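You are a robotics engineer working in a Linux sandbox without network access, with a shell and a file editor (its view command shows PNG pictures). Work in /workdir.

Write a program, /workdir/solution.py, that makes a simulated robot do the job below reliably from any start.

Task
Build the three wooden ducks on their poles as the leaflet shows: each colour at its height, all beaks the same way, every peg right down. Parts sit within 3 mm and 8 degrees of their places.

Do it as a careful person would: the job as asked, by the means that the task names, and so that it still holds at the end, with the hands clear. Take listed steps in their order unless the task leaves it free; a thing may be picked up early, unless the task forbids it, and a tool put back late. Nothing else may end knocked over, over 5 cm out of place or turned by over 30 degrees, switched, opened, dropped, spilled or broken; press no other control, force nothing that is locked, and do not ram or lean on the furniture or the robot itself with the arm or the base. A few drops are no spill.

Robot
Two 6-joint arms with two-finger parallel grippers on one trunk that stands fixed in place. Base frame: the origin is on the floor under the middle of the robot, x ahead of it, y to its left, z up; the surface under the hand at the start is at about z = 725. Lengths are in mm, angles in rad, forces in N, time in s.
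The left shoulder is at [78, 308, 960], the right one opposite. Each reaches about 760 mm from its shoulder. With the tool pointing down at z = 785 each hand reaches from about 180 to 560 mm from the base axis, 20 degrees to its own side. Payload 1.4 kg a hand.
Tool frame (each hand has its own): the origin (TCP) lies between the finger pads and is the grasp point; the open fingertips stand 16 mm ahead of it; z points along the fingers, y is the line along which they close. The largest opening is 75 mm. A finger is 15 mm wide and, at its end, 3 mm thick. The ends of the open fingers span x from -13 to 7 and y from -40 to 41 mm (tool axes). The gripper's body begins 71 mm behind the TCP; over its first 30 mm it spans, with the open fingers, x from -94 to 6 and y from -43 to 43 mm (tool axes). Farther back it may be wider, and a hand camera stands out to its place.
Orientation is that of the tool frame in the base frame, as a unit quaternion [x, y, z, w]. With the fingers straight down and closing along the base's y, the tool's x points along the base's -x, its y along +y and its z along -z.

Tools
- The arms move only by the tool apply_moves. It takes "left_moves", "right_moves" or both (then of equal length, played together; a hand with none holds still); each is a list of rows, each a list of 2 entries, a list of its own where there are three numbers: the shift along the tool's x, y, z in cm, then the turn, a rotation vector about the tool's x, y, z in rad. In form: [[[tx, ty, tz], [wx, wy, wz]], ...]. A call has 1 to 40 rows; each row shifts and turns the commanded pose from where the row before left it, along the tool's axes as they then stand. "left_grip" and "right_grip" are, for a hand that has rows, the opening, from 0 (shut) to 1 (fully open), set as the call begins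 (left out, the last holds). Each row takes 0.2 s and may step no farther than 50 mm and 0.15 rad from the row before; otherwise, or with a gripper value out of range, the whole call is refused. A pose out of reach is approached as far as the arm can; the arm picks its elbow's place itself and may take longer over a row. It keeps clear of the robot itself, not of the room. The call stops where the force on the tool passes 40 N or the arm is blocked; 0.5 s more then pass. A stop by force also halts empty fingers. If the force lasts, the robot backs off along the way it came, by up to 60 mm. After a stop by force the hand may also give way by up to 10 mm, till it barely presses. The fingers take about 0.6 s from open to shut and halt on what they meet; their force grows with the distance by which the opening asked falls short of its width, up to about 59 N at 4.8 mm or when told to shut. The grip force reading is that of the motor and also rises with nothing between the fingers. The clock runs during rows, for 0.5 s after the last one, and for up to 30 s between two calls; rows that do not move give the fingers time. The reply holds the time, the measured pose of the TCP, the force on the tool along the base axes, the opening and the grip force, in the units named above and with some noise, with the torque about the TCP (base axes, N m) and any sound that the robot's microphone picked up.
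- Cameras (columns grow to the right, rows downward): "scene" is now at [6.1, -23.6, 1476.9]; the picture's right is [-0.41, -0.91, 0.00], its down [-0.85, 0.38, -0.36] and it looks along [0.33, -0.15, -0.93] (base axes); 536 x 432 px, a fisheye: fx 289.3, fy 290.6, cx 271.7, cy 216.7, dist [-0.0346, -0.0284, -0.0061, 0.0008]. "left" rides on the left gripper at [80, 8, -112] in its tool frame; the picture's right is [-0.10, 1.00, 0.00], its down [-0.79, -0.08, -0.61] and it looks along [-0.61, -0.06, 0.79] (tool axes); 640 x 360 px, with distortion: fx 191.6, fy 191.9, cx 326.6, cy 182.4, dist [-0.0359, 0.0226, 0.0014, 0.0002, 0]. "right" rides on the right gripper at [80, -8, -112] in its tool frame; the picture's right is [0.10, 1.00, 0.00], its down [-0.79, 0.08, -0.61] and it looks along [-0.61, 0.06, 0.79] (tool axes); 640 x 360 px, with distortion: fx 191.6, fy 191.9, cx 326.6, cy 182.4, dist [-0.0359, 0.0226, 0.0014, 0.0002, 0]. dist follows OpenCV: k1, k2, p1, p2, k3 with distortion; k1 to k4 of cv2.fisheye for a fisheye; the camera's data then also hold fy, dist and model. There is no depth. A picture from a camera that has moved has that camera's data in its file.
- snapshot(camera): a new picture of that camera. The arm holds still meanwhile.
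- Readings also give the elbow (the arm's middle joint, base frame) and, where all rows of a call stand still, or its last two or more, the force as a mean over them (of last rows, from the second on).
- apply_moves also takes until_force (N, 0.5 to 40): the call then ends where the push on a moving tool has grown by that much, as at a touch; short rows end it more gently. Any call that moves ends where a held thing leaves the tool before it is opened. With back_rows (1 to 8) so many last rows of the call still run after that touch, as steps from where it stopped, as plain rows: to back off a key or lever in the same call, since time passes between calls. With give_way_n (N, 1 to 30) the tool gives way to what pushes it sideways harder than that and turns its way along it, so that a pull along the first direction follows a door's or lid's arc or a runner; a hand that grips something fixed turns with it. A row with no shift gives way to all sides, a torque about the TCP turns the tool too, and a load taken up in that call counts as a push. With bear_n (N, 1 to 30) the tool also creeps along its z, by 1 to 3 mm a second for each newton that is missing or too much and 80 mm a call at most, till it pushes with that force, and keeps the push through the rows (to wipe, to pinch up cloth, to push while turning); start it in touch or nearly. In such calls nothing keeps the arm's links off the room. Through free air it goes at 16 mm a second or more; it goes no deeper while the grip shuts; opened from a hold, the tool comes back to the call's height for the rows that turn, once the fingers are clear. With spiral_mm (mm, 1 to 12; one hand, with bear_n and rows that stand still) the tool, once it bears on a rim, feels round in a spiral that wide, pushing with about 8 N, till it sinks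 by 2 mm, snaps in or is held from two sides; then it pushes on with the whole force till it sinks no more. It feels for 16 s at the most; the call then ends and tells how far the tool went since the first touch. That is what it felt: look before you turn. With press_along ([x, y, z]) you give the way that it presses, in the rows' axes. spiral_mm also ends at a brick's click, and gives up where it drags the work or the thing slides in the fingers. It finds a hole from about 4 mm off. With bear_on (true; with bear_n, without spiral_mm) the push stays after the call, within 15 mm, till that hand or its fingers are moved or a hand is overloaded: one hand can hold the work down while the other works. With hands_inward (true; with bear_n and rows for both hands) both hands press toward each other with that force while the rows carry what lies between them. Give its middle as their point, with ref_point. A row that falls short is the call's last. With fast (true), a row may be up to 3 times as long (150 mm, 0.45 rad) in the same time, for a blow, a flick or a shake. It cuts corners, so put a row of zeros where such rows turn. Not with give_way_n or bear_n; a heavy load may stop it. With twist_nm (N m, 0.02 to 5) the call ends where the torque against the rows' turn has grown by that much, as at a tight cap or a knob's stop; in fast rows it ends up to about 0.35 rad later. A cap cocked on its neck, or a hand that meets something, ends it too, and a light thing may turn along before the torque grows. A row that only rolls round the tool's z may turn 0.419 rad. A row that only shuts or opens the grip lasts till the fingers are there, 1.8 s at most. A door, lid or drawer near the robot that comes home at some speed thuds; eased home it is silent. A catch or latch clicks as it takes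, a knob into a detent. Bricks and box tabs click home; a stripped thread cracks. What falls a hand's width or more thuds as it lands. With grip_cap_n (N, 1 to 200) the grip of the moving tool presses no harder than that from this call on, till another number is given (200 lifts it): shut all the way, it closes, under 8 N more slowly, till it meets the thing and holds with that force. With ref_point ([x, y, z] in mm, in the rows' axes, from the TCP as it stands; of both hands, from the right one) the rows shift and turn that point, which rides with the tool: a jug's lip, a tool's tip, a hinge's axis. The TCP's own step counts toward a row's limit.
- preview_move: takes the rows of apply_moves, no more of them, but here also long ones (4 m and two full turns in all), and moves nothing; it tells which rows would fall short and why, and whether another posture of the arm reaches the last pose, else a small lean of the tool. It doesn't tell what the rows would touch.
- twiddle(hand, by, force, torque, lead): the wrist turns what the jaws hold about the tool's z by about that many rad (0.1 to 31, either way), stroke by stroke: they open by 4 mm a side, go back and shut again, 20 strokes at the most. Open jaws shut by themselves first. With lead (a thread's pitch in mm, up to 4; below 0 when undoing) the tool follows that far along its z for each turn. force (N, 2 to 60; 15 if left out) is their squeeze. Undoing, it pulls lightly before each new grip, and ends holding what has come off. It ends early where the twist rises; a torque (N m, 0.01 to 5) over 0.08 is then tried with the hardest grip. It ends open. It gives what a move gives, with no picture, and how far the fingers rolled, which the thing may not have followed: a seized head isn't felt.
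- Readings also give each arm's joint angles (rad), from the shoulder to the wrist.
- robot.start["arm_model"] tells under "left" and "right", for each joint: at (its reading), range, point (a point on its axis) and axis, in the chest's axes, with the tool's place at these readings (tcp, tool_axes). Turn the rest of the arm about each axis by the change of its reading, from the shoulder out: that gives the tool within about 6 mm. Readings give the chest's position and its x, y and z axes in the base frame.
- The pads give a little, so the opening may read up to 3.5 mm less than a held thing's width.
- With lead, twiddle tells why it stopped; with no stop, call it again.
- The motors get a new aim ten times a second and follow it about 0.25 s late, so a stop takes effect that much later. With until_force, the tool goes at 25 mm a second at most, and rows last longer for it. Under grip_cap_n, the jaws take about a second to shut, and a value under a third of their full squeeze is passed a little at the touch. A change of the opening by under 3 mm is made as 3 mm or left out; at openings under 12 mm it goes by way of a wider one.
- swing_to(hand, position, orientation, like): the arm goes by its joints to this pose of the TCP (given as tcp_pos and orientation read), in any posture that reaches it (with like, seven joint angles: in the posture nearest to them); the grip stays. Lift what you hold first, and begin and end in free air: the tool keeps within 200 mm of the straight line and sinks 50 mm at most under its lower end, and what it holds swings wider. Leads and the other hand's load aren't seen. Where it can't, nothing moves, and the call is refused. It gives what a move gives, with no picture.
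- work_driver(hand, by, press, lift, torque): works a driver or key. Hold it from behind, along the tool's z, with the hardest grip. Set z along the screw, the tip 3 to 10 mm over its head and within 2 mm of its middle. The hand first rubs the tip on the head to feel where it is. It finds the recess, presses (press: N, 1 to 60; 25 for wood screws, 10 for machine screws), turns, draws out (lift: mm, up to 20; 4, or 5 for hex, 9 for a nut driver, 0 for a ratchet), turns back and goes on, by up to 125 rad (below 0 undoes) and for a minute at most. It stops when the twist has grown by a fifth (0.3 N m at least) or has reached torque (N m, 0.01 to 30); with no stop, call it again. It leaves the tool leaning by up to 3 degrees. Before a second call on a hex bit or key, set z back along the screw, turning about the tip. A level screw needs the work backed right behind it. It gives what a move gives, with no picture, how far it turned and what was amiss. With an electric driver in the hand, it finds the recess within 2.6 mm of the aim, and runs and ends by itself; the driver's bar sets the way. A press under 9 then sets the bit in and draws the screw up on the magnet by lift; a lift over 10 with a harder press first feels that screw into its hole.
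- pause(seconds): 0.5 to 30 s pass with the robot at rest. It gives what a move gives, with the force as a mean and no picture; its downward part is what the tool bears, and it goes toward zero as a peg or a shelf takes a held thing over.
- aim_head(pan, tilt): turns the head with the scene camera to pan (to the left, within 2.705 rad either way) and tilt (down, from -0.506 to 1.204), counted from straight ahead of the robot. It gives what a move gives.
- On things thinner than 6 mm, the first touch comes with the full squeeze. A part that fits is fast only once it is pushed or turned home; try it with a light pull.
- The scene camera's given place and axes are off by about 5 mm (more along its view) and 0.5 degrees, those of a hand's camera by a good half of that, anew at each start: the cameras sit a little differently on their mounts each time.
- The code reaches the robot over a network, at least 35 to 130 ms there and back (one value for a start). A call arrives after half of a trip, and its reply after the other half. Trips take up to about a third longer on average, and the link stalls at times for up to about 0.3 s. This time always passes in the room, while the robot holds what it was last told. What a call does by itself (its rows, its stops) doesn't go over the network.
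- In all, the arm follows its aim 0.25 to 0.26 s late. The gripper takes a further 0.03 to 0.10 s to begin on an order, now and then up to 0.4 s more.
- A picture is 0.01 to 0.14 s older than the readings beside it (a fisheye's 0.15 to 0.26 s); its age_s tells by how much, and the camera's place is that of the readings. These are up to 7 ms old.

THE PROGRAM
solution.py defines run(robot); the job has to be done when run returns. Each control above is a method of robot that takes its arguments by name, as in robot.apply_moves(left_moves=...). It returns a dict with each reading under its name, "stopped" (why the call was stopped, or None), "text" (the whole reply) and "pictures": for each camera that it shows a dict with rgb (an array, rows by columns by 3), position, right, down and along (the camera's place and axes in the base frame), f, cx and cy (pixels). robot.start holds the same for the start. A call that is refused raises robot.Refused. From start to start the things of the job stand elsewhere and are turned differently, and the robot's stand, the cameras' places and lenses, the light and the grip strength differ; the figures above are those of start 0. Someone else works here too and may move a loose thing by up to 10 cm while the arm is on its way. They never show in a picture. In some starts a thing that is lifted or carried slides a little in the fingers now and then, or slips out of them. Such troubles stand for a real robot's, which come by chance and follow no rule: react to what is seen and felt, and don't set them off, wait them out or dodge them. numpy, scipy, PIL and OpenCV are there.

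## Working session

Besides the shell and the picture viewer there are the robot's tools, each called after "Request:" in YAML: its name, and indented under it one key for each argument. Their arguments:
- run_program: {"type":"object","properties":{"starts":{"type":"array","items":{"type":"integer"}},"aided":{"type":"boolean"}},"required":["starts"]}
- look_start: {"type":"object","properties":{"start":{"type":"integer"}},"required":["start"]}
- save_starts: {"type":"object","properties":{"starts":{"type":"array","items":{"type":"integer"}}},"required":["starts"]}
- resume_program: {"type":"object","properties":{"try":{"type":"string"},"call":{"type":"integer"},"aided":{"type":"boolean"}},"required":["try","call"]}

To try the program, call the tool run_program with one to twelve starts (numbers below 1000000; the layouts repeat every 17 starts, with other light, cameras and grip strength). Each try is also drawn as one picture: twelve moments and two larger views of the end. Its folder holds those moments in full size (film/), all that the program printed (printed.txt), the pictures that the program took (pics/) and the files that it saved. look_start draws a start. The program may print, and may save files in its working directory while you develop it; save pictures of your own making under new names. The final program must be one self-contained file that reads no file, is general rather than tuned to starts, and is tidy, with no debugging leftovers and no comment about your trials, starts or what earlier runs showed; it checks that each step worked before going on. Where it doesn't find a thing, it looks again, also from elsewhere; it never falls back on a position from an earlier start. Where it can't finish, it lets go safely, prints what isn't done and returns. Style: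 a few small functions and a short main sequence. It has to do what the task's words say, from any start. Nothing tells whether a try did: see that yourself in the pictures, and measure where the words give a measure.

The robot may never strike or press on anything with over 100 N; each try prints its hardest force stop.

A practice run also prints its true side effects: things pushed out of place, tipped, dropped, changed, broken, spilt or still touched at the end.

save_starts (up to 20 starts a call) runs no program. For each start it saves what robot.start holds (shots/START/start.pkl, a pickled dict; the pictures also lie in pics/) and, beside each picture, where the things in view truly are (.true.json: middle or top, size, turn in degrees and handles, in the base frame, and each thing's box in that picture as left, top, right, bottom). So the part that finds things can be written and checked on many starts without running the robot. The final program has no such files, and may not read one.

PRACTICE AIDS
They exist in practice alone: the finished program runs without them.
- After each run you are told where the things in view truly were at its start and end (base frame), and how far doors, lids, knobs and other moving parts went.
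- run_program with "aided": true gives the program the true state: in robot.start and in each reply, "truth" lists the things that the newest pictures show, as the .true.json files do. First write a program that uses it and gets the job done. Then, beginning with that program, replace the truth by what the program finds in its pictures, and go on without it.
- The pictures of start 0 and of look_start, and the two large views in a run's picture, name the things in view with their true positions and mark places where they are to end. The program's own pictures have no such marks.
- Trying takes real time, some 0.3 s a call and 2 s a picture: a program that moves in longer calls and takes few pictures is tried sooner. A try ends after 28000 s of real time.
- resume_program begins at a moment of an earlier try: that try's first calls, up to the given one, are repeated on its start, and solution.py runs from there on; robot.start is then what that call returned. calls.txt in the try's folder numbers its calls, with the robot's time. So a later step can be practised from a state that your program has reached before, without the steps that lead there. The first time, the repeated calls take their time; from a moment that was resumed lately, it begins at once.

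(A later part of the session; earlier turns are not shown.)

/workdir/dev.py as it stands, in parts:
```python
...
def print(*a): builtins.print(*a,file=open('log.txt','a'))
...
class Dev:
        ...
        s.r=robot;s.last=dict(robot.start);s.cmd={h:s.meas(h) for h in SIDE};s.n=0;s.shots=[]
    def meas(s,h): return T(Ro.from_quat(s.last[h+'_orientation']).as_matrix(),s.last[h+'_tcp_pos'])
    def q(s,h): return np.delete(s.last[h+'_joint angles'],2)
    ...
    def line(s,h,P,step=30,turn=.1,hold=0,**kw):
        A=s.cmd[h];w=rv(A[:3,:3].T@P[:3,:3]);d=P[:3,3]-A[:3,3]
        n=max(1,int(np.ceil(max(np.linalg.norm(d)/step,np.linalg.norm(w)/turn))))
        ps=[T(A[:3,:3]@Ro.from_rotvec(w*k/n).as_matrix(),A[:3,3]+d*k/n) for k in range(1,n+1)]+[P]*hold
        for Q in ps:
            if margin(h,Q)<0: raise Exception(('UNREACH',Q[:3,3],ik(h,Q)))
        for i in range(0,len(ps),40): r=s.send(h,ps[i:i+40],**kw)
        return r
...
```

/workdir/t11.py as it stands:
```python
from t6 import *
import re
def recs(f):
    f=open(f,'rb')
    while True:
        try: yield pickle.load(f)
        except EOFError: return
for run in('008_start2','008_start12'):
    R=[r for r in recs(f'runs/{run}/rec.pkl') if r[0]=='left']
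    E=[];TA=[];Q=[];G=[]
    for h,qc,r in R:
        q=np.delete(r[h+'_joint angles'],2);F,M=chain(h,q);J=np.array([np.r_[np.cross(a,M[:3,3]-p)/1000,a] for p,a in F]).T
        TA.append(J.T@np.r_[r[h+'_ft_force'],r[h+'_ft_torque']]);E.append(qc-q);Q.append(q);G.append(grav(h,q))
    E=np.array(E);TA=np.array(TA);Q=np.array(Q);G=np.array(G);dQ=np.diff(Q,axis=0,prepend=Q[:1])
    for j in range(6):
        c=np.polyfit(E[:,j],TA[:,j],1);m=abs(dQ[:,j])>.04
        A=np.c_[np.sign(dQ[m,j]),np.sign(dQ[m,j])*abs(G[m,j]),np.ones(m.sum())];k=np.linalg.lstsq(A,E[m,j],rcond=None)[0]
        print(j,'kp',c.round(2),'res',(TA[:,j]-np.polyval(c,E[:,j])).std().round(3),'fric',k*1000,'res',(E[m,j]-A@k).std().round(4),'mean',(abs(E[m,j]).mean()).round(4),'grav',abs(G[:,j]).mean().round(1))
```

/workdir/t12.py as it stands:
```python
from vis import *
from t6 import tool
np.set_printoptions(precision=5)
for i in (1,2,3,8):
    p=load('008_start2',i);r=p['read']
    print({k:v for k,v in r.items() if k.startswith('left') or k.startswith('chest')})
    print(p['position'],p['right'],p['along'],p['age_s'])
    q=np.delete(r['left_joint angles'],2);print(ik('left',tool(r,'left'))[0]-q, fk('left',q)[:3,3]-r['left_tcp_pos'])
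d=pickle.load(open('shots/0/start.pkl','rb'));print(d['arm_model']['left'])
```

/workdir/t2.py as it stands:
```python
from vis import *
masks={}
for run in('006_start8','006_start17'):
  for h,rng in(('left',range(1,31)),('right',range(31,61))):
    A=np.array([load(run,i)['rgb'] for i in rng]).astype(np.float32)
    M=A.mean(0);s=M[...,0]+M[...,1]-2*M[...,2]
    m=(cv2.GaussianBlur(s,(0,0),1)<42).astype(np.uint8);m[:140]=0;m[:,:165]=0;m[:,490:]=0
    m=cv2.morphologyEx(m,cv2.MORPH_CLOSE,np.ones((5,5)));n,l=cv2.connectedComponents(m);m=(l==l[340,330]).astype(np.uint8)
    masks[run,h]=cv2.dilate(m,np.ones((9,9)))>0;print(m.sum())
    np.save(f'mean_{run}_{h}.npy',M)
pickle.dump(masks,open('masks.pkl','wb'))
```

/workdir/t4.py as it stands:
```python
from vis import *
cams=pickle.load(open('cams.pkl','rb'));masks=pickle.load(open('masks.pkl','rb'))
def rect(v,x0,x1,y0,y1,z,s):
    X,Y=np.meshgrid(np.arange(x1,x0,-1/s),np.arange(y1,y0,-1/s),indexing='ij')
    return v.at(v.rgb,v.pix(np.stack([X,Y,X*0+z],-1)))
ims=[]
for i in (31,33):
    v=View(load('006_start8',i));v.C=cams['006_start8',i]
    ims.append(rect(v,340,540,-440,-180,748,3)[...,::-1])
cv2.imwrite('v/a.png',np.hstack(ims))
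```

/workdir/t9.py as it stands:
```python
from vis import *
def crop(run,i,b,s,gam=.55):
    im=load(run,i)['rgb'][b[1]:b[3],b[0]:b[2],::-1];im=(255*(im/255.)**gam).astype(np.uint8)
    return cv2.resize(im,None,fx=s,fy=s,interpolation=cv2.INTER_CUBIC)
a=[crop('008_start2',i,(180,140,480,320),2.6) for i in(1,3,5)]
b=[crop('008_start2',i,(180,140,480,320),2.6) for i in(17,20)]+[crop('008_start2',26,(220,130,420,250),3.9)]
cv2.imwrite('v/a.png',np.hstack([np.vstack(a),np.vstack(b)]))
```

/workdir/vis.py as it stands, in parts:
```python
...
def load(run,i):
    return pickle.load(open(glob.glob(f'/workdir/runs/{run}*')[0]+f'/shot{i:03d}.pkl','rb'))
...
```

View /workdir/v/a.png

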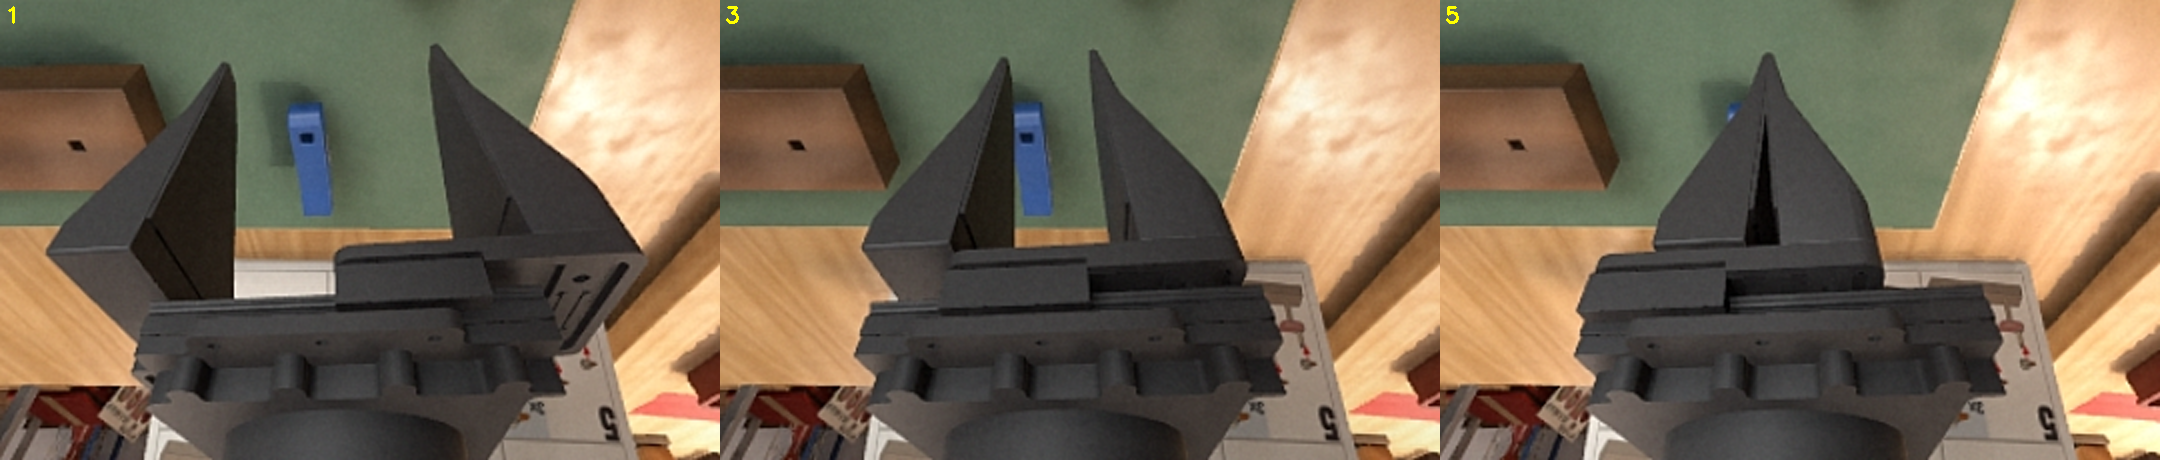

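```bash
mkdir -p /workdir/src /workdir/old; cd /workdir; mv t1.py t2.py t4.py t9.py t10.py t11.py t12.py kin0.py mean_* mont.py old/
cat > src/a_geom.py <<'E'
import itertools

import cv2
import numpy as np
from scipy.linalg import block_diag
from scipy.spatial import ConvexHull
from scipy.spatial.transform import Rotation

# ---------------------------------------------------------------- rigid motions (mm, rad)

X, Y, Z = np.eye(3)


def unit(v):
    return v / (np.linalg.norm(v, axis=-1, keepdims=True) + 1e-12)


def shift(x, y=None, z=None):
    """The pose that shifts by a vector (or by many vectors)."""
    p = np.asarray(x if y is None else (x, y, z), float)
    pose = np.tile(np.eye(4), p.shape[:-1] + (1, 1))
    pose[..., :3, 3] = p
    return pose


def turn(axis, angle=1.0):
    """The pose that turns about an axis by an angle (or by many angles)."""
    vector = np.asarray(angle, float)[..., None] * np.asarray(axis, float)
    pose = np.tile(np.eye(4), vector.shape[:-1] + (1, 1))
    pose[..., :3, :3] = Rotation.from_rotvec(vector.reshape(-1, 3)).as_matrix().reshape(vector.shape + (3,))
    return pose


def inverse(pose):
    return np.linalg.inv(pose)


def apply(pose, points):
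    return np.asarray(points, float) @ np.swapaxes(pose[..., :3, :3], -1, -2) + (
        pose[:3, 3] if pose.ndim == 2 else pose[..., None, :3, 3])


def step_pose(step):
    """The pose of a small step: three shifts, then a rotation vector."""
    return shift(step[:3]) @ turn(step[3:])


def step_between(a, b):
    d = inverse(a) @ b
    return np.r_[d[:3, 3], Rotation.from_matrix(d[:3, :3]).as_rotvec()]


def adjoint(pose):
    """Carries a small step from a pose's own axes to those of its parent."""
    r = pose[:3, :3]
    return np.block([[r, np.cross(pose[:3, 3], r.T).T], [np.zeros((3, 3)), r]])


def heading(pose):
    return np.arctan2(pose[1, 0], pose[0, 0])


# ---------------------------------------------------------------- the arms' kinematics

JOINT_LOW = np.array([-2.583, -1.536, 0.035, -1.536, 0.035, -2.059])
JOINT_HIGH = np.array([3.019, 2.059, 3.054, 1.536, 3.107, 2.059])
POINT_DOWN = np.diag([-1.0, 1, -1, 1])
WRIST_IN_TOOL = np.array([-44, 0, -166.3])


def shoulder(side):
    return np.array([60.0, 300 * side, 960])


def link_frames(side, q):
    """The frames of the six joints and of the tool; side is 1 for the left arm, -1 for the right."""
    q = np.moveaxis(np.asarray(q, float), -1, 0)
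    links = [shift(shoulder(side)) @ turn(Z, -side * q[0]),
             shift(20, 0, 0) @ turn(Y, q[1]),
             shift(0, 0, 264) @ turn(Y, q[2] - np.pi / 2),
             shift(245, 0, 60) @ turn(Y, q[3] - np.pi / 2),
             shift(0, 0, -74) @ turn(X, side * (q[4] - np.pi / 2)),
             turn(Z, side * q[5]),
             POINT_DOWN @ shift(-WRIST_IN_TOOL)]
    return list(itertools.accumulate(links, np.matmul))


def tool_pose(side, q):
    return link_frames(side, q)[-1]


def joint_jacobian(side, q):
    """The tool's step, in the base's axes and about its origin, for a turn of each joint."""
    frames = link_frames(side, q)
    axes = [f[:3, :3] @ a for f, a in zip(frames, (-side * Z, Y, Y, Y, side * X, side * Z))]
    return np.array([np.r_[np.cross(f[:3, 3], a), a] for f, a in zip(frames, axes)]).T


def solve_joints(side, pose):
    """Joint angles for tool poses, and the room left to the nearest limit (below 0: out of reach)."""
    wrist = pose[..., :3, :3] @ WRIST_IN_TOOL + pose[..., :3, 3] - shoulder(side)
    bearing = np.arctan2(wrist[..., 1], wrist[..., 0])
    a = turn(Z, -bearing) @ pose @ POINT_DOWN
    pitch = np.arctan2(a[..., 0, 2], a[..., 2, 2])
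    out = np.hypot(wrist[..., 0], wrist[..., 1]) - 20 + 74 * np.sin(pitch)
    up = wrist[..., 2] + 74 * np.cos(pitch)
    upper, fore, span = 264, np.hypot(245, 60), np.hypot(out, up)
    bend = np.arccos(np.clip((span ** 2 - upper ** 2 - fore ** 2) / (2 * upper * fore), -1, 1))
    lift = np.arctan2(out, up) - np.arctan2(fore * np.sin(bend), upper + fore * np.cos(bend))
    elbow = bend + np.arctan2(60, 245)
    q = np.stack([-side * bearing, lift, elbow, (pitch - lift - elbow + 2 * np.pi) % (2 * np.pi) - np.pi,
                  np.pi / 2 - side * np.arcsin(np.clip(a[..., 1, 2], -1, 1)),
                  side * np.arctan2(a[..., 1, 0], a[..., 1, 1])], -1)
    room = np.minimum(q - JOINT_LOW, JOINT_HIGH - q).min(-1)
    return q, np.minimum(room, (upper + fore - span) / 100)


def leaning(yaw, lean):
    """The tool pointing down, leant forward and then turned about the vertical."""
    return turn(Z, yaw) @ turn(Y, -np.asarray(lean)) @ POINT_DOWN
E
cat > solution.py <<'E'
import sys;sys.path.insert(0,'/workdir')
exec(open('/workdir/src/a_geom.py').read())
import builtins,pickle
np.set_printoptions(precision=2,suppress=True,linewidth=170)
def log(*a): builtins.print(*a,file=open('log.txt','a'))
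class Arm:
    def __init__(s,robot,name):
        s.r=robot;s.name=name;s.side=1 if name=='left' else -1;s.read(robot.start);s.cmd=s.q.copy()
        s.lag=np.array([.004,.012,.011,.007,.007,.007]);s.rec=[]
    def read(s,r):
        s.last=r;s.pose=shift(r[s.name+'_tcp_pos']);s.pose[:3,:3]=Rotation.from_quat(r[s.name+'_orientation']).as_matrix();s.q=solve_joints(s.side,s.pose)[0]
    def play(s,qs,**kw):
        P=[tool_pose(s.side,q) for q in [s.cmd]+list(qs)]
        rows=[[(d[:3]/10).tolist(),d[3:].tolist()] for d in (step_between(a,b) for a,b in zip(P,P[1:]))]
        q0=s.q;s.read(s.r.apply_moves(**{s.name+'_moves':rows},**kw));s.cmd=qs[-1];s.rec.append((q0,s.cmd,s.q,s.last[s.name+'_ft_force']))
    def swing(s,P):
        r=s.r.swing_to(hand=s.name,position=P[:3,3].tolist(),orientation=Rotation.from_matrix(P[:3,:3]).as_quat().tolist());s.read(r);s.cmd=solve_joints(s.side,P)[0]
        log('swing',r['text'][:200].replace('\n','|'),(s.cmd-s.q)*1000)
    def go(s,P,n=1,hold=2):
        q1=solve_joints(s.side,P)[0];q0=s.q;d=q1-q0
        off=np.where(abs(d)>.0004,np.sign(d)*s.lag,s.cmd-q0)
        s.play([q0+d*k/n+off for k in range(1,n+1)]+[q1+off]*hold)
        m=(s.q-q0)*np.sign(d)>.0015
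        s.lag=np.where(m,(s.cmd-s.q)*np.sign(d),s.lag)
        log('want',d*1000,'got',(s.q-q0)*1000,'lag',s.lag*1000,'err',s.pose[:3,3]-P[:3,3])
def run(robot):
    rng=np.random.default_rng(0);a=Arm(robot,'right')
    for P in (shift(480,-100,900)@leaning(.3,.7),shift(480,-150,900)@leaning(1.57,.7)):
        a.swing(shift(0,0,60)@P)
        for k in range(2): a.play([a.cmd]*5);log('hold',(a.cmd-a.q)*1000,a.pose[:3,3])
        a.go(P,6)
        for i in range(8):
            Q=shift(rng.uniform(-3,3,3))@P;log('target')
            for k in range(3): a.go(Q)
        log('down')
        for i in range(10): Q=shift(0,0,-2)@Q;a.go(Q)
    pickle.dump(a.rec,open('rec.pkl','wb'))
E
```

```text
(no output)
```

Request:
run_program:
  starts: [0]

```text
start 0: the program ran to its end; ended at 95 s after 76 calls; force stops 0; side effects: none; picture: runs/009_start0/film.png
truly, at the start (base frame, mm): short pole middle [400.0, -395.0, 783.0], turned -90.0 degrees; red duck body middle [428.0, 309.0, 746.0], turned 32.0 degrees; duck neck middle [346.0, -117.0, 753.0], turned 81.0 degrees; duck head middle [514.0, 310.0, 738.0], turned -55.0 degrees; long pole middle [400.0, -455.0, 813.0], turned -90.0 degrees; yellow duck body middle [510.0, 119.0, 750.0], turned -90.0 degrees; duck neck middle [370.0, -368.0, 762.0], turned -23.0 degrees; duck head middle [385.0, 39.0, 743.0], turned 131.0 degrees; middle pole middle [400.0, -335.0, 798.0], turned -90.0 degrees; blue duck body middle [375.0, 214.0, 750.0], turned 130.0 degrees; duck neck middle [410.0, -521.0, 762.0], turned -131.0 degrees; duck head middle [344.0, 109.0, 739.0], turned -152.0 degrees; duck kit board middle [500.0, -115.0, 736.0], turned -90.0 degrees; walnut stand middle [510.0, -115.0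, 749.0], turned -90.0 degrees
truly, at the end (base frame, mm): short pole middle [400.0, -395.0, 783.0], turned -90.0 degrees; red duck body middle [428.0, 309.0, 746.0], turned 32.0 degrees; duck neck middle [346.0, -117.0, 753.0], turned 81.0 degrees; duck head middle [514.0, 310.0, 738.0], turned -55.0 degrees; long pole middle [400.0, -455.0, 813.0], turned -90.0 degrees; yellow duck body middle [510.0, 119.0, 750.0], turned -90.0 degrees; duck neck middle [370.0, -368.0, 762.0], turned -23.0 degrees; duck head middle [385.0, 39.0, 743.0], turned 131.0 degrees; middle pole middle [400.0, -335.0, 798.0], turned -90.0 degrees; blue duck body middle [375.0, 214.0, 750.0], turned 130.0 degrees; duck neck middle [410.0, -521.0, 762.0], turned -131.0 degrees; duck head middle [344.0, 109.0, 739.0], turned -152.0 degrees; walnut stand middle [510.0, -115.0, 749.0], turned -90.0 degrees; duck kit board middle [500.0, -115.0, 736.0], turned -90.0 degrees; wooden ducks leaflet middle [777.0, 82.0, 858.0], turned -90.0 degrees
```

```bash
cd /workdir; cat runs/009_start0/log.txt | sed 's/  */ /g' | cut -c1-230 | head -64
```

```text
swing time_s: 1.1|left_tcp_pos: [287.8, 428.2, 982.5]|left_orientation: [-0.003, 1.0, 0.008, 0.0]|left_ft_force: [0.2, 0.2, -0.6]|left_ft_torque: [-0.06, -0.01, 0.02]|left_width: 75.1|left_grasp_force: 0.2| [ 0.51 -19.55 5.96 -2.6
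hold [ -0.74 -18.34 6.23 -3.74 8.21 4.39] [480. -98.3 953.6]
hold [ -0.85 -18.01 5.79 -3.64 8.14 4.3 ] [479.9 -98.3 953.6]
want [ -0.85 43.43 170.61 -229.9 8.14 4.3 ] got [ -1.25 45.12 172.39 -229.94 5.02 3.99] lag [ 4. 10.32 9.22 6.95 10.12 7.32] err [-0.7 0. -1.4]
target
want [ -3.68 2.64 4.08 -10.47 0.51 -2.84] got [-1.45 5.85 2.76 -2.84 3.47 -2.02] lag [ 4. 7.1 10.53 14.58 7.15 8.14] err [-1.52 -0.12 -1.85]
want [-2.23 -3.22 1.31 -7.63 -2.97 -0.82] got [ -1.72 -0.43 1.59 -13.8 -7.83 -6.62] lag [ 4.51 7.1 10.25 8.41 2.29 2.34] err [ 0.58 1.18 -0.65]
want [-0.51 -2.79 -0.28 6.17 4.86 5.8 ] got [-4.11 -1.45 5.94 8.97 1.14 1.12] lag [ 0.92 7.1 10.25 5.61 2.29 2.34] err [-1.82 -2.32 -3.15]
target
want [ 15.33 -15.12 -9.67 15.44 11.21 13.77] got [ 6.4 -8.21 -6.48 21.48 2.03 10.92] lag [ 9.85 14.01 13.45 -0.42 11.48 5.19] err [-1.2 -3.68 -4.98]
want [ 8.93 -6.91 -3.19 -6.03 9.19 2.85] got [12.65 -7.24 -7.68 -0.68 11.97 -0.18] lag [ 6.13 13.68 8.96 -0.42 8.69 5.19] err [-0.3 1.12 1.12]
want [-3.72 0.33 4.49 -5.36 -2.78 3.03] got [-5.04 -0.6 4.63 -0.04 -3.33 5.48] lag [ 4.81 13.68 8.81 -0.42 8.15 2.75] err [-0.8 -0.88 -0.28]
target
want [ -3.96 14.25 -9.09 -10.15 -2.83 -6.53] got [ -2.75 13.89 -10.46 -8.5 -3.87 -6.2 ] lag [ 6.03 14.05 7.45 1.23 7.11 3.08] err [-0.24 0.72 0.44]
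want [-1.21 0.36 1.37 -1.65 1.04 -0.33] got [-3.19 2.28 0.31 -0.01 2.42 0.31] lag [ 4.05 12.13 7.45 1.23 5.73 3.08] err [ 0.36 -1.08 -0.66]
want [ 1.98 -1.91 1.06 -1.64 -1.38 -0.64] got [ 6.03 -1.49 0.68 -1.52 -0.61 1.89] lag [-0. 12.13 7.45 1.35 5.73 3.08] err [-0.74 1.72 -0.06]
target
want [-5.16 11.2 -2.01 -9.45 -1.48 -3.39] got [ -2.8 8.52 2.01 -10.23 -0.67 -4.65] lag [ 2.35 14.8 7.45 0.56 5.73 1.82] err [-1.21 0.4 -0.12]
want [-2.35 2.67 -4.01 0.78 -0.8 1.26] got [-2.64 8.23 -4.43 2.09 -2.56 1.07] lag [ 2.06 9.25 7.03 -0.75 3.98 1.82] err [-0.51 -0.1 -2.52]
want [ 0.29 -5.56 0.42 -1.31 1.76 0.19] got [ 1.31 -0.92 -0.43 1.22 8.13 2.59] lag [ 2.06 9.25 7.03 -0.75 -2.4 -0.39] err [-0.31 -0.7 -2.02]
target
want [-11.11 -19.87 3.68 9.03 -12.82 -10.21] got [-8. -8.53 -2.43 9.2 -8.01 -3.13] lag [ 5.17 20.59 7.03 -0.92 2.42 6.68] err [ 0.66 1.4 -2.88]
want [ -3.11 -11.34 6.11 -0.17 -4.81 -7.07] got [ -3.57 -12.53 2.98 0.12 -3.43 -7.74] lag [ 4.71 19.39 10.16 -0.92 3.8 6.01] err [ 1.06 -0. 1.62]
want [ 0.46 1.19 3.13 -0.29 -1.38 0.67] got [ 4.92 13.71 12.31 -4.68 -2.64 6.29] lag [ 0.25 6.87 0.99 -3.19 2.54 0.39] err [-3.44 1.1 -8.28]
target
want [ 11.56 -15.62 -0.31 -0.01 11.5 6.78] got [ 7.22 -1.01 -4.66 3.03 8.51 1.64] lag [ 4.59 6.87 -5.34 -3.19 5.53 5.53] err [ 0.55 -1.68 -5.35]
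want [ 4.34 -14.61 4.35 -3.04 2.99 5.14] got [ 2.81 -0.42 0.13 -0.55 -0.5 7.14] lag [ 6.12 6.87 -5.34 -3.19 5.53 3.53] err [-0.05 -0.08 -5.15]
want [ 1.53 -14.19 4.22 -2.49 3.49 -2. ] got [ 3.96 -1.23 1.07 -0.76 4.16 0.33] lag [ 3.68 6.87 -5.34 -3.19 4.85 3.53] err [-0.65 0.92 -4.85]
target
want [ -9.31 -10.49 13.04 -14.68 -5.06 -7.65] got [-6.09 -1.04 2.54 -6.36 -2.11 -3.87] lag [6.9 6.87 5.16 5.13 7.8 7.31] err [ 0.3 1.46 -1.47]
want [-3.21 -9.45 10.5 -8.32 -2.95 -3.78] got [-2.84 -0.47 8.81 -6.77 -2.32 -1.91] lag [7.27 6.87 6.84 6.68 8.43 9.18] err [-0.4 -0.04 -3.57]
want [-0.37 -8.98 1.68 -1.55 -0.63 -1.87] got [-1.72 0.23 0.31 -0.14 -0.63 -5.67] lag [5.92 6.87 6.84 6.68 8.43 5.37] err [-0.1 -0.94 -3.77]
target
want [ 5.96 -15.44 -5.98 12.58 2.95 7.38] got [ 6.24 -5.22 -2.06 21.18 3.72 4.34] lag [ 5.64 17.09 10.76 -1.92 7.66 8.4 ] err [-3.25 -1.82 -6.88]
want [ -0.28 -10.22 -3.92 -8.6 -0.78 3.04] got [ 1.28 -11.7 -4.63 -0.35 -1.82 8.63] lag [ 5.64 15.6 10.05 -1.92 6.61 2.81] err [-1.75 0.38 -0.08]
want [-1.56 1.49 0.71 -8.25 1.05 -5.59] got [-4.81 1.11 5.9 -3.86 0.72 -2.45] lag [ 2.38 15.6 4.87 2.47 6.61 5.95] err [-1.65 -2.32 -2.18]
down
want [ 3.26 3.25 -0.61 -11.84 0.33 -3.14] got [ 4.56 7.53 0.87 -7.59 3.78 -5.45] lag [ 1.08 11.32 4.87 6.72 3.5 3.63] err [-1.45 -0.82 -2.88]
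want [ -1.3 -1.35 3.04 -11.7 -3.44 2.32] got [-0.11 -0.12 -2.06 -8.67 -0.37 1.09] lag [ 1.08 11.32 4.87 9.75 3.5 3.63] err [0.75 0.38 0.92]
want [ -1.19 1.74 9.57 -10.47 -3.08 1.23] got [ -0.66 1.9 7.43 -17.29 -1.77 0.93] lag [ 1.08 11.16 7.01 2.94 4.8 3.63] err [1.85 0.98 1.52]
want [-0.53 2.87 6.54 -0.62 -1.3 0.3 ] got [-0.36 0.17 16.33 -5.01 0.75 0.75] lag [ 1.08 11.16 -2.77 -1.45 4.8 3.63] err [-1.65 -1.12 -1.68]
want [-0.17 5.78 -5.44 -3.04 -2.05 -0.45] got [-1.92 1.26 1.55 -2.45 0.59 -2.1 ] lag [-0.5 11.16 -2.77 -0.86 4.8 1.98] err [-1.25 -2.12 -0.48]
want [ 1.75 7.66 -2.7 -8.01 -2.64 1.65] got [ 1.24 3.88 -0.96 -3.33 -1.7 -0.28] lag [-0.5 14.94 -2.77 3.82 5.74 1.98] err [-0.95 -1.02 0.52]
want [ 0.51 6.97 2.48 -12.09 -0.94 1.93] got [-0.16 7.71 1.13 -5.82 1.19 -0.07] lag [-0.5 14.2 -2.77 10.09 5.74 1.98] err [-0.55 -1.12 -0.58]
want [ 0.67 2.5 5.52 -13.68 -2.12 2. ] got [ 1.01 1.76 4.41 -24.27 0.11 0.94] lag [-0.5 14.94 -1.67 -0.5 5.74 1.98] err [2.45 0.98 2.02]
want [-0.34 4.03 5.21 3.19 -2.24 1.06] got [-1.07 5.12 5.9 -4.44 -0.46 -0.16] lag [-0.5 13.85 -2.35 -0.5 5.74 1.98] err [ 1.45 -0.02 0.22]
want [ 0.73 2.26 3.37 0.24 -1.78 1.22] got [ 0.19 1.2 5.08 -0.12 -2.14 -0.43] lag [-0.5 13.85 -4.06 -0.5 5.38 1.98] err [-0.25 -0.42 -0.08]
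swing time_s: 48.9|left_tcp_pos: [288.1, 427.9, 982.5]|left_orientation: [-0.003, 1.0, 0.008, 0.001]|left_ft_force: [0.3, 0.1, -0.3]|left_ft_torque: [-0.01, 0.01, -0.01]|left_width: 75.1|left_grasp_force: 0 [-2.9 9.87 -7.06 -1.18 
hold [-2.63 9.4 -5.53 -2.47 -7.76 1.34] [ 478.2 -150.4 961.8]
hold [-2.58 8.93 -4.81 -2.76 -7.75 1.39] [ 478.3 -150.4 961.8]
want [ -2.58 30.87 199.72 -229.22 -7.75 1.39] got [ 1.12 33.88 186.08 -222.92 -0.81 2.25] lag [-0.5 10.84 9.58 5.81 5.38 1.13] err [1.8 0.9 1.8]
target
want [-5.6 -2.66 0.96 7.56 -7.23 -3.28] got [-1.42 -3.72 14.54 7.48 -0.69 1.16] lag [-0.5 9.78 -4. 5.89 5.38 1.13] err [-4.19 0.1 -3.68]
want [ -4.18 1.07 -13.58 0.08 -6.54 -4.43] got [-1.24 -1.08 4.92 -2.78 -1.56 1.51] lag [-0.5 9.78 -4. 5.89 10.35 1.13] err [-4.79 -0.3 -4.38]
want [ -2.94 2.14 -18.49 2.86 -4.97 -5.94] got [ 0.69 0.22 0.48 -1.26 0.09 0.89] lag [-0.5 9.78 -4. 5.89 10.35 1.13] err [-4.79 -0. -4.58]
target
want [ -0.39 12.86 -28. -0.41 -4.58 -2.69] got [ -0.47 10.24 -10.59 -5.52 -1.63 -1.25] lag [-0.5 12.39 13.41 0.77 13.31 1.13] err [-3.39 -1.11 -3.7 ]
want [ 0.08 2.62 -17.41 5.11 -2.96 -1.43] got [ -0.43 3.33 -15.91 0.12 -4.14 -1.64] lag [-0.5 11.68 14.91 0.77 12.13 0.93] err [ 0.71 0.09 -0.5 ]
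want [ 0.51 -0.71 -1.5 5. 1.18 0.2 ] got [ 2.21 0.53 -10.31 6.9 11.61 0.72] lag [-2.2 11.68 6.09 -1.13 1.7 0.93] err [ 2.01 -0.51 1.1 ]
target
want [ -5.05 -6.27 29.27 -14.61 -10.93 -4.79] got [-0.58 0.72 21.39 -9.04 -4.31 -0.33] lag [-2.2 11.68 13.97 4.44 8.32 0.93] err [-0.13 0.97 -1.41]
want [-4.47 -6.99 7.88 -5.57 -6.62 -4.46] got [-1.17 -2.36 9.44 -3.98 -5.15 -6.38] lag [-2.2 16.31 12.41 6.03 9.79 -0.99] err [-1.43 0.97 -2.51]
want [-3.29 -4.63 -1.56 -1.59 -1.47 1.92] got [-1.03 -2.32 -5.77 -3.49 -2.47 1.82] lag [-2.2 18.61 8.2 4.13 8.79 -0.9 ] err [1.07 1.37 0.29]
target
```

```bash
cd /workdir; python3 - <<'E'
import re
s=open('solution.py').read()
s=s[:s.index('def run(')]+'''def run(robot):
    rng=np.random.default_rng(0);a=Arm(robot,'right')
    P=shift(480,-100,900)@leaning(.3,.7)
    a.swing(P);q0=a.cmd.copy()
    for v in np.r_[np.arange(0,30,1.5),[30]*6,np.arange(30,-30,-1.5),[-30]*6,np.arange(-30,0,3)]:
        a.play([q0+v*1e-3*np.array([.5,1,-1,1,1,1])]*2)
    pickle.dump(a.rec,open('rec.pkl','wb'))
'''
open('solution.py','w').write(s)
E
python3 -c "import matplotlib; print(matplotlib.__version__)"
```

```text
Traceback (most recent call last):
  File "<string>", line 1, in <module>
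    import matplotlib; print(matplotlib.__version__)
    ^^^^^^^^^^^^^^^^^
ModuleNotFoundError: No module named 'matplotlib'
```

Request:
run_program:
  starts: [0]

```text
start 0: the program ran to its end; ended at 83 s after 83 calls; force stops 0; side effects: none; picture: runs/010_start0/film.png
truly, at the start (base frame, mm): short pole middle [400.0, -395.0, 783.0], turned -90.0 degrees; red duck body middle [428.0, 309.0, 746.0], turned 32.0 degrees; duck neck middle [346.0, -117.0, 753.0], turned 81.0 degrees; duck head middle [514.0, 310.0, 738.0], turned -55.0 degrees; long pole middle [400.0, -455.0, 813.0], turned -90.0 degrees; yellow duck body middle [510.0, 119.0, 750.0], turned -90.0 degrees; duck neck middle [370.0, -368.0, 762.0], turned -23.0 degrees; duck head middle [385.0, 39.0, 743.0], turned 131.0 degrees; middle pole middle [400.0, -335.0, 798.0], turned -90.0 degrees; blue duck body middle [375.0, 214.0, 750.0], turned 130.0 degrees; duck neck middle [410.0, -521.0, 762.0], turned -131.0 degrees; duck head middle [344.0, 109.0, 739.0], turned -152.0 degrees; duck kit board middle [500.0, -115.0, 736.0], turned -90.0 degrees; walnut stand middle [510.0, -115.0, 749.0], turned -90.0 degrees
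truly, at the end (base frame, mm): short pole middle [400.0, -395.0, 783.0], turned -90.0 degrees; red duck body middle [428.0, 309.0, 746.0], turned 32.0 degrees; duck neck middle [346.0, -117.0, 753.0], turned 81.0 degrees; duck head middle [514.0, 310.0, 738.0], turned -55.0 degrees; long pole middle [400.0, -455.0, 813.0], turned -90.0 degrees; yellow duck body middle [510.0, 119.0, 750.0], turned -90.0 degrees; duck neck middle [370.0, -368.0, 762.0], turned -23.0 degrees; duck head middle [385.0, 39.0, 743.0], turned 131.0 degrees; middle pole middle [400.0, -335.0, 798.0], turned -90.0 degrees; blue duck body middle [375.0, 214.0, 750.0], turned 130.0 degrees; duck neck middle [410.0, -521.0, 762.0], turned -131.0 degrees; duck head middle [344.0, 109.0, 739.0], turned -152.0 degrees; walnut stand middle [510.0, -115.0, 749.0], turned -90.0 degrees; duck kit board middle [500.0, -115.0, 736.0], turned -90.0 degrees; wooden ducks leaflet middle [777.0, 82.0, 858.0], turned -90.0 degrees
```

```bash
cd /workdir; cat > plot.py <<'E'
import cv2,numpy as np
COL=[(200,0,0),(0,0,220),(0,150,0),(0,140,220),(150,0,150),(90,90,90)]
def panel(series,w=520,h=300,title=''):
    im=np.full((h,w,3),255,np.uint8)
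    xs=np.concatenate([s[0] for s in series]);ys=np.concatenate([s[1] for s in series])
    x0,x1,y0,y1=xs.min(),xs.max()+1e-9,ys.min(),ys.max()+1e-9
    f=lambda x,y:(int(45+(x-x0)/(x1-x0)*(w-55)),int(h-20-(y-y0)/(y1-y0)*(h-40)))
    for y in np.linspace(y0,y1,5): cv2.line(im,f(x0,y),f(x1,y),(225,225,225));cv2.putText(im,'%.3g'%y,(2,f(x0,y)[1]+4),0,.38,(0,0,0))
    for x in np.linspace(x0,x1,5): cv2.putText(im,'%.3g'%x,(f(x,y0)[0]-12,h-4),0,.38,(0,0,0))
    for (x,y),c in zip(series,COL*3):
        p=[f(a,b) for a,b in zip(x,y)]
        for a,b in zip(p,p[1:]): cv2.line(im,a,b,c,1,cv2.LINE_AA)
        for a in p: cv2.circle(im,a,2,c,-1)
    cv2.putText(im,title,(50,14),0,.5,(0,0,0));return im
def tile(ims,cols,path='/workdir/v/a.png'):
    ims=list(ims);h=max(i.shape[0] for i in ims);w=max(i.shape[1] for i in ims)
    ims=[np.pad(i,((0,h-i.shape[0]),(0,w-i.shape[1]),(0,0))) for i in ims]
    while len(ims)%cols: ims.append(ims[0]*0)
    cv2.imwrite(path,np.vstack([np.hstack(ims[i:i+cols]) for i in range(0,len(ims),cols)]))
E
python3 - <<'E'
import pickle,numpy as np
from plot import *
R=pickle.load(open('runs/010_start0/rec.pkl','rb'))
C=np.array([r[1] for r in R]);Q=np.array([r[2] for r in R]);t=np.arange(len(C))
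tile([panel([(t,(C[:,j]-C[0,j])*1e3),(t,(Q[:,j]-C[0,j])*1e3)],title=f'J{j}') for j in range(6)],3)
E
```

```text
(no output)
```

View /workdir/v/a.png

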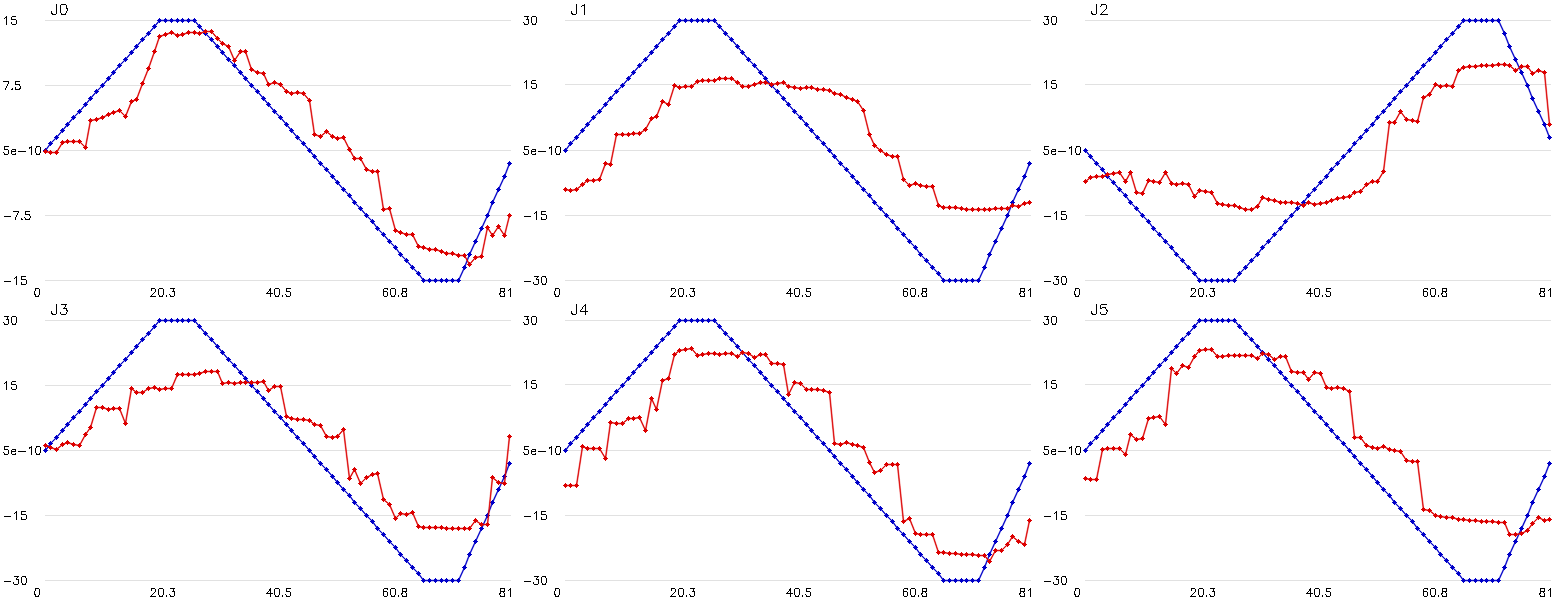

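```bash
cd /workdir; python3 - <<'E'
s=open('solution.py').read()
s=s[:s.index('def run(')]+'''def run(robot):
    rng=np.random.default_rng(0);a=Arm(robot,'right');out={}
    P=shift(480,-100,900)@leaning(.3,.7)
    a.swing(P);q0=a.cmd.copy();s=np.array([.5,1,1,-1,1,1])*1e-3
    modes={'b40 1':[-40,-40,0],'b40 2':[-40,-40,-20,0],'b40 4':[-40,-40,-30,-20,-10,0],'b60 1':[-60,-60,0],'b60 3':[-60,-60,-40,-20,0],'b25 1':[-25,-25,0],
      'dith':[40,-36,32,-28,25,-22,19,-16,13,-10,7,-4,0],'dith2':[30,30,-26,-26,22,22,-18,-18,15,15,-12,-12,9,9,-6,-6,0],'over':[-40,-40,20,0]}
    for m,prof in modes.items():
        E=[];Pp=[]
        for i in range(10):
            q=q0+rng.uniform(-6,6,6)*1e-3
            a.play([q+s*v for v in prof]+[q]);E.append((a.q-q)*1e3);Pp.append(a.pose[:3,3]-tool_pose(-1,q)[:3,3])
        log(m.ljust(6),'mean',np.mean(E,0),'sd',np.std(E,0),'pos',np.mean(Pp,0),np.std(Pp,0))
    pickle.dump(a.rec,open('rec.pkl','wb'))
'''
open('solution.py','w').write(s)
E
```

```text
(no output)
```

Request:
run_program:
  starts: [0,5]

```text
start 0: the program crashed; ended at 98 s after 62 calls; force stops 0; side effects: none; picture: runs/011_start0/film.png
truly, at the start (base frame, mm): short pole middle [400.0, -395.0, 783.0], turned -90.0 degrees; red duck body middle [428.0, 309.0, 746.0], turned 32.0 degrees; duck neck middle [346.0, -117.0, 753.0], turned 81.0 degrees; duck head middle [514.0, 310.0, 738.0], turned -55.0 degrees; long pole middle [400.0, -455.0, 813.0], turned -90.0 degrees; yellow duck body middle [510.0, 119.0, 750.0], turned -90.0 degrees; duck neck middle [370.0, -368.0, 762.0], turned -23.0 degrees; duck head middle [385.0, 39.0, 743.0], turned 131.0 degrees; middle pole middle [400.0, -335.0, 798.0], turned -90.0 degrees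; blue duck body middle [375.0, 214.0, 750.0], turned 130.0 degrees; duck neck middle [410.0, -521.0, 762.0], turned -131.0 degrees; duck head middle [344.0, 109.0, 739.0], turned -152.0 degrees; duck kit board middle [500.0, -115.0, 736.0], turned -90.0 degrees; walnut stand middle [510.0, -115.0, 749.0], turned -90.0 degrees
truly, at the end (base frame, mm): short pole middle [400.0, -395.0, 783.0], turned -90.0 degrees; red duck body middle [428.0, 309.0, 746.0], turned 32.0 degrees; duck neck middle [346.0, -117.0, 753.0], turned 81.0 degrees; duck head middle [514.0, 310.0, 738.0], turned -55.0 degrees; long pole middle [400.0, -455.0, 813.0], turned -90.0 degrees; yellow duck body middle [510.0, 119.0, 750.0], turned -90.0 degrees; duck neck middle [370.0, -368.0, 762.0], turned -23.0 degrees; duck head middle [385.0, 39.0, 743.0], turned 131.0 degrees; middle pole middle [400.0, -335.0, 798.0], turned -90.0 degrees; blue duck body middle [375.0, 214.0, 750.0], turned 130.0 degrees; duck neck middle [410.0, -521.0, 762.0], turned -131.0 degrees; duck head middle [344.0, 109.0, 739.0], turned -152.0 degrees; walnut stand middle [510.0, -115.0, 749.0], turned -90.0 degrees; duck kit board middle [500.0, -115.0, 736.0], turned -90.0 degrees; wooden ducks leaflet middle [777.0, 82.0, 858.0], turned -90.0 degrees
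Traceback (most recent call last):
  File "solution.py", line 36, in run
    a.play([q+s*v for v in prof]+[q]);E.append((a.q-q)*1e3);Pp.append(a.pose[:3,3]-tool_pose(-1,q)[:3,3])
    ~~~~~~^^^^^^^^^^^^^^^^^^^^^^^^^^^
  File "solution.py", line 15, in play
    q0=s.q;s.read(s.r.apply_moves(**{s.name+'_moves':rows},**kw));s.cmd=qs[-1];s.rec.append((q0,s.cmd,s.q,s.last[s.name+'_ft_force']))
                  ~~~~~~~~~~~~~~~^^^^^^^^^^^^^^^^^^^^^^^^^^^^^^^
Refused: row 2 steps farther than a row can; nothing moved

start 5: the program crashed; ended at 100 s after 62 calls; force stops 0; side effects: none; picture: runs/011_start5/film.png
truly, at the start (base frame, mm): short pole middle [350.0, -245.0, 783.0], turned -90.0 degrees; red duck body middle [474.0, 271.0, 750.0], turned -127.0 degrees; duck neck middle [293.0, -103.0, 753.0], turned 77.0 degrees; duck head middle [394.0, 413.0, 743.0], turned 144.0 degrees; long pole middle [350.0, -305.0, 813.0], turned -90.0 degrees; yellow duck body middle [338.0, 148.0, 750.0], turned -42.0 degrees; duck neck middle [315.0, -333.0, 762.0], turned -79.0 degrees; duck head middle [460.0, 439.0, 743.0], turned -160.0 degrees; middle pole middle [350.0, -185.0, 798.0], turned -90.0 degrees; blue duck body middle [323.0, 288.0, 750.0], turned 16.0 degrees; duck neck middle [478.0, -386.0, 753.0], turned -39.0 degrees; duck head middle [333.0, 429.0, 743.0], turned -81.0 degrees; walnut stand middle [460.0, 35.0, 749.0], turned -90.0 degrees; duck kit board middle [450.0, 35.0, 736.0], turned -90.0 degrees
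truly, at the end (base frame, mm): short pole middle [350.0, -245.0, 783.0], turned -90.0 degrees; red duck body middle [474.0, 271.0, 750.0], turned -127.0 degrees; duck neck middle [293.0, -103.0, 753.0], turned 77.0 degrees; duck head middle [394.0, 413.0, 743.0], turned 144.0 degrees; long pole middle [350.0, -305.0, 813.0], turned -90.0 degrees; yellow duck body middle [338.0, 148.0, 750.0], turned -42.0 degrees; duck neck middle [315.0, -333.0, 762.0], turned -79.0 degrees; duck head middle [460.0, 439.0, 743.0], turned -160.0 degrees; middle pole middle [350.0, -185.0, 798.0], turned -90.0 degrees; blue duck body middle [323.0, 288.0, 750.0], turned 16.0 degrees; duck neck middle [478.0, -386.0, 753.0], turned -39.0 degrees; duck head middle [333.0, 429.0, 743.0], turned -81.0 degrees; walnut stand middle [460.0, 35.0, 749.0], turned -90.0 degrees; duck kit board middle [450.0, 35.0, 736.0], turned -90.0 degrees
Traceback (most recent call last):
  File "solution.py", line 36, in run
    a.play([q+s*v for v in prof]+[q]);E.append((a.q-q)*1e3);Pp.append(a.pose[:3,3]-tool_pose(-1,q)[:3,3])
    ~~~~~~^^^^^^^^^^^^^^^^^^^^^^^^^^^
  File "solution.py", line 15, in play
    q0=s.q;s.read(s.r.apply_moves(**{s.name+'_moves':rows},**kw));s.cmd=qs[-1];s.rec.append((q0,s.cmd,s.q,s.last[s.name+'_ft_force']))
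                  ~~~~~~~~~~~~~~~^^^^^^^^^^^^^^^^^^^^^^^^^^^^^^^
Refused: row 2 steps farther than a row can; nothing moved
```

```bash
cd /workdir; grep -hv swing runs/011_start*/log.txt
```

```text
b40 1  mean [ -8.87 -18.94  -5.72   2.76  -9.48  -9.85] sd [1.54 3.52 6.07 6.64 2.62 1.25] pos [ 3.2  -1.74 10.07] [1.15 0.63 1.57]
b40 2  mean [ -6.23 -12.    -4.73  -2.88  -9.88  -9.99] sd [2.4  2.15 2.19 4.53 4.1  1.77] pos [ 3.15 -0.31  7.3 ] [0.82 0.84 0.9 ]
b40 4  mean [ -4.8  -13.4   -6.35   3.75  -9.05  -8.04] sd [1.71 2.93 4.26 3.11 3.01 1.74] pos [ 2.13 -0.13  7.7 ] [0.8  0.64 1.08]
b60 1  mean [ -8.17 -20.82  -5.44   0.11  -8.61  -8.64] sd [ 2.86  6.78 10.72  6.15  2.96  3.98] pos [ 3.62 -1.26 11.13] [1.74 1.38 1.4 ]
b60 3  mean [ -6.96 -10.7   -8.72   4.82 -10.78  -8.8 ] sd [2.12 2.95 2.64 3.77 2.96 1.99] pos [ 2.78 -0.65  7.19] [0.7  0.69 0.86]
b25 1  mean [ -1.9  -11.53  -9.12   6.04  -7.21  -5.96] sd [2.12 3.13 5.05 6.82 3.58 4.11] pos [1.89 1.02 7.59] [0.9  1.1  2.23]
b40 1  mean [ -3.59 -15.06  -8.42   2.02  -6.05  -5.37] sd [1.94 3.3  3.6  2.13 1.95 1.87] pos [3.01 0.51 9.43] [1.14 0.36 0.93]
b40 2  mean [ -5.16 -13.84  -8.08   2.4   -8.97  -7.49] sd [1.58 3.19 4.63 3.03 3.2  1.83] pos [2.96 0.11 8.68] [0.99 0.6  0.87]
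b40 4  mean [ -5.23 -13.24  -5.76   3.66 -11.15  -9.08] sd [1.34 2.3  3.02 3.18 4.26 1.68] pos [ 1.94 -0.11  7.41] [0.5  0.44 0.62]
b60 1  mean [ -5.41 -12.82  -7.74  -2.98  -7.2   -8.  ] sd [2.22 4.41 5.9  4.38 2.51 2.69] pos [3.99 0.14 8.78] [1.49 0.85 1.42]
b60 3  mean [ -4.62 -10.2   -9.67   7.29 -10.1   -8.22] sd [1.86 1.37 3.14 3.77 2.06 2.78] pos [2.12 0.14 7.01] [0.79 0.64 0.75]
b25 1  mean [-3.5  -8.56 -9.8   3.17 -8.04 -7.55] sd [1.24 3.52 3.05 4.62 3.08 2.01] pos [2.76 0.7  6.85] [0.67 0.65 1.38]
```

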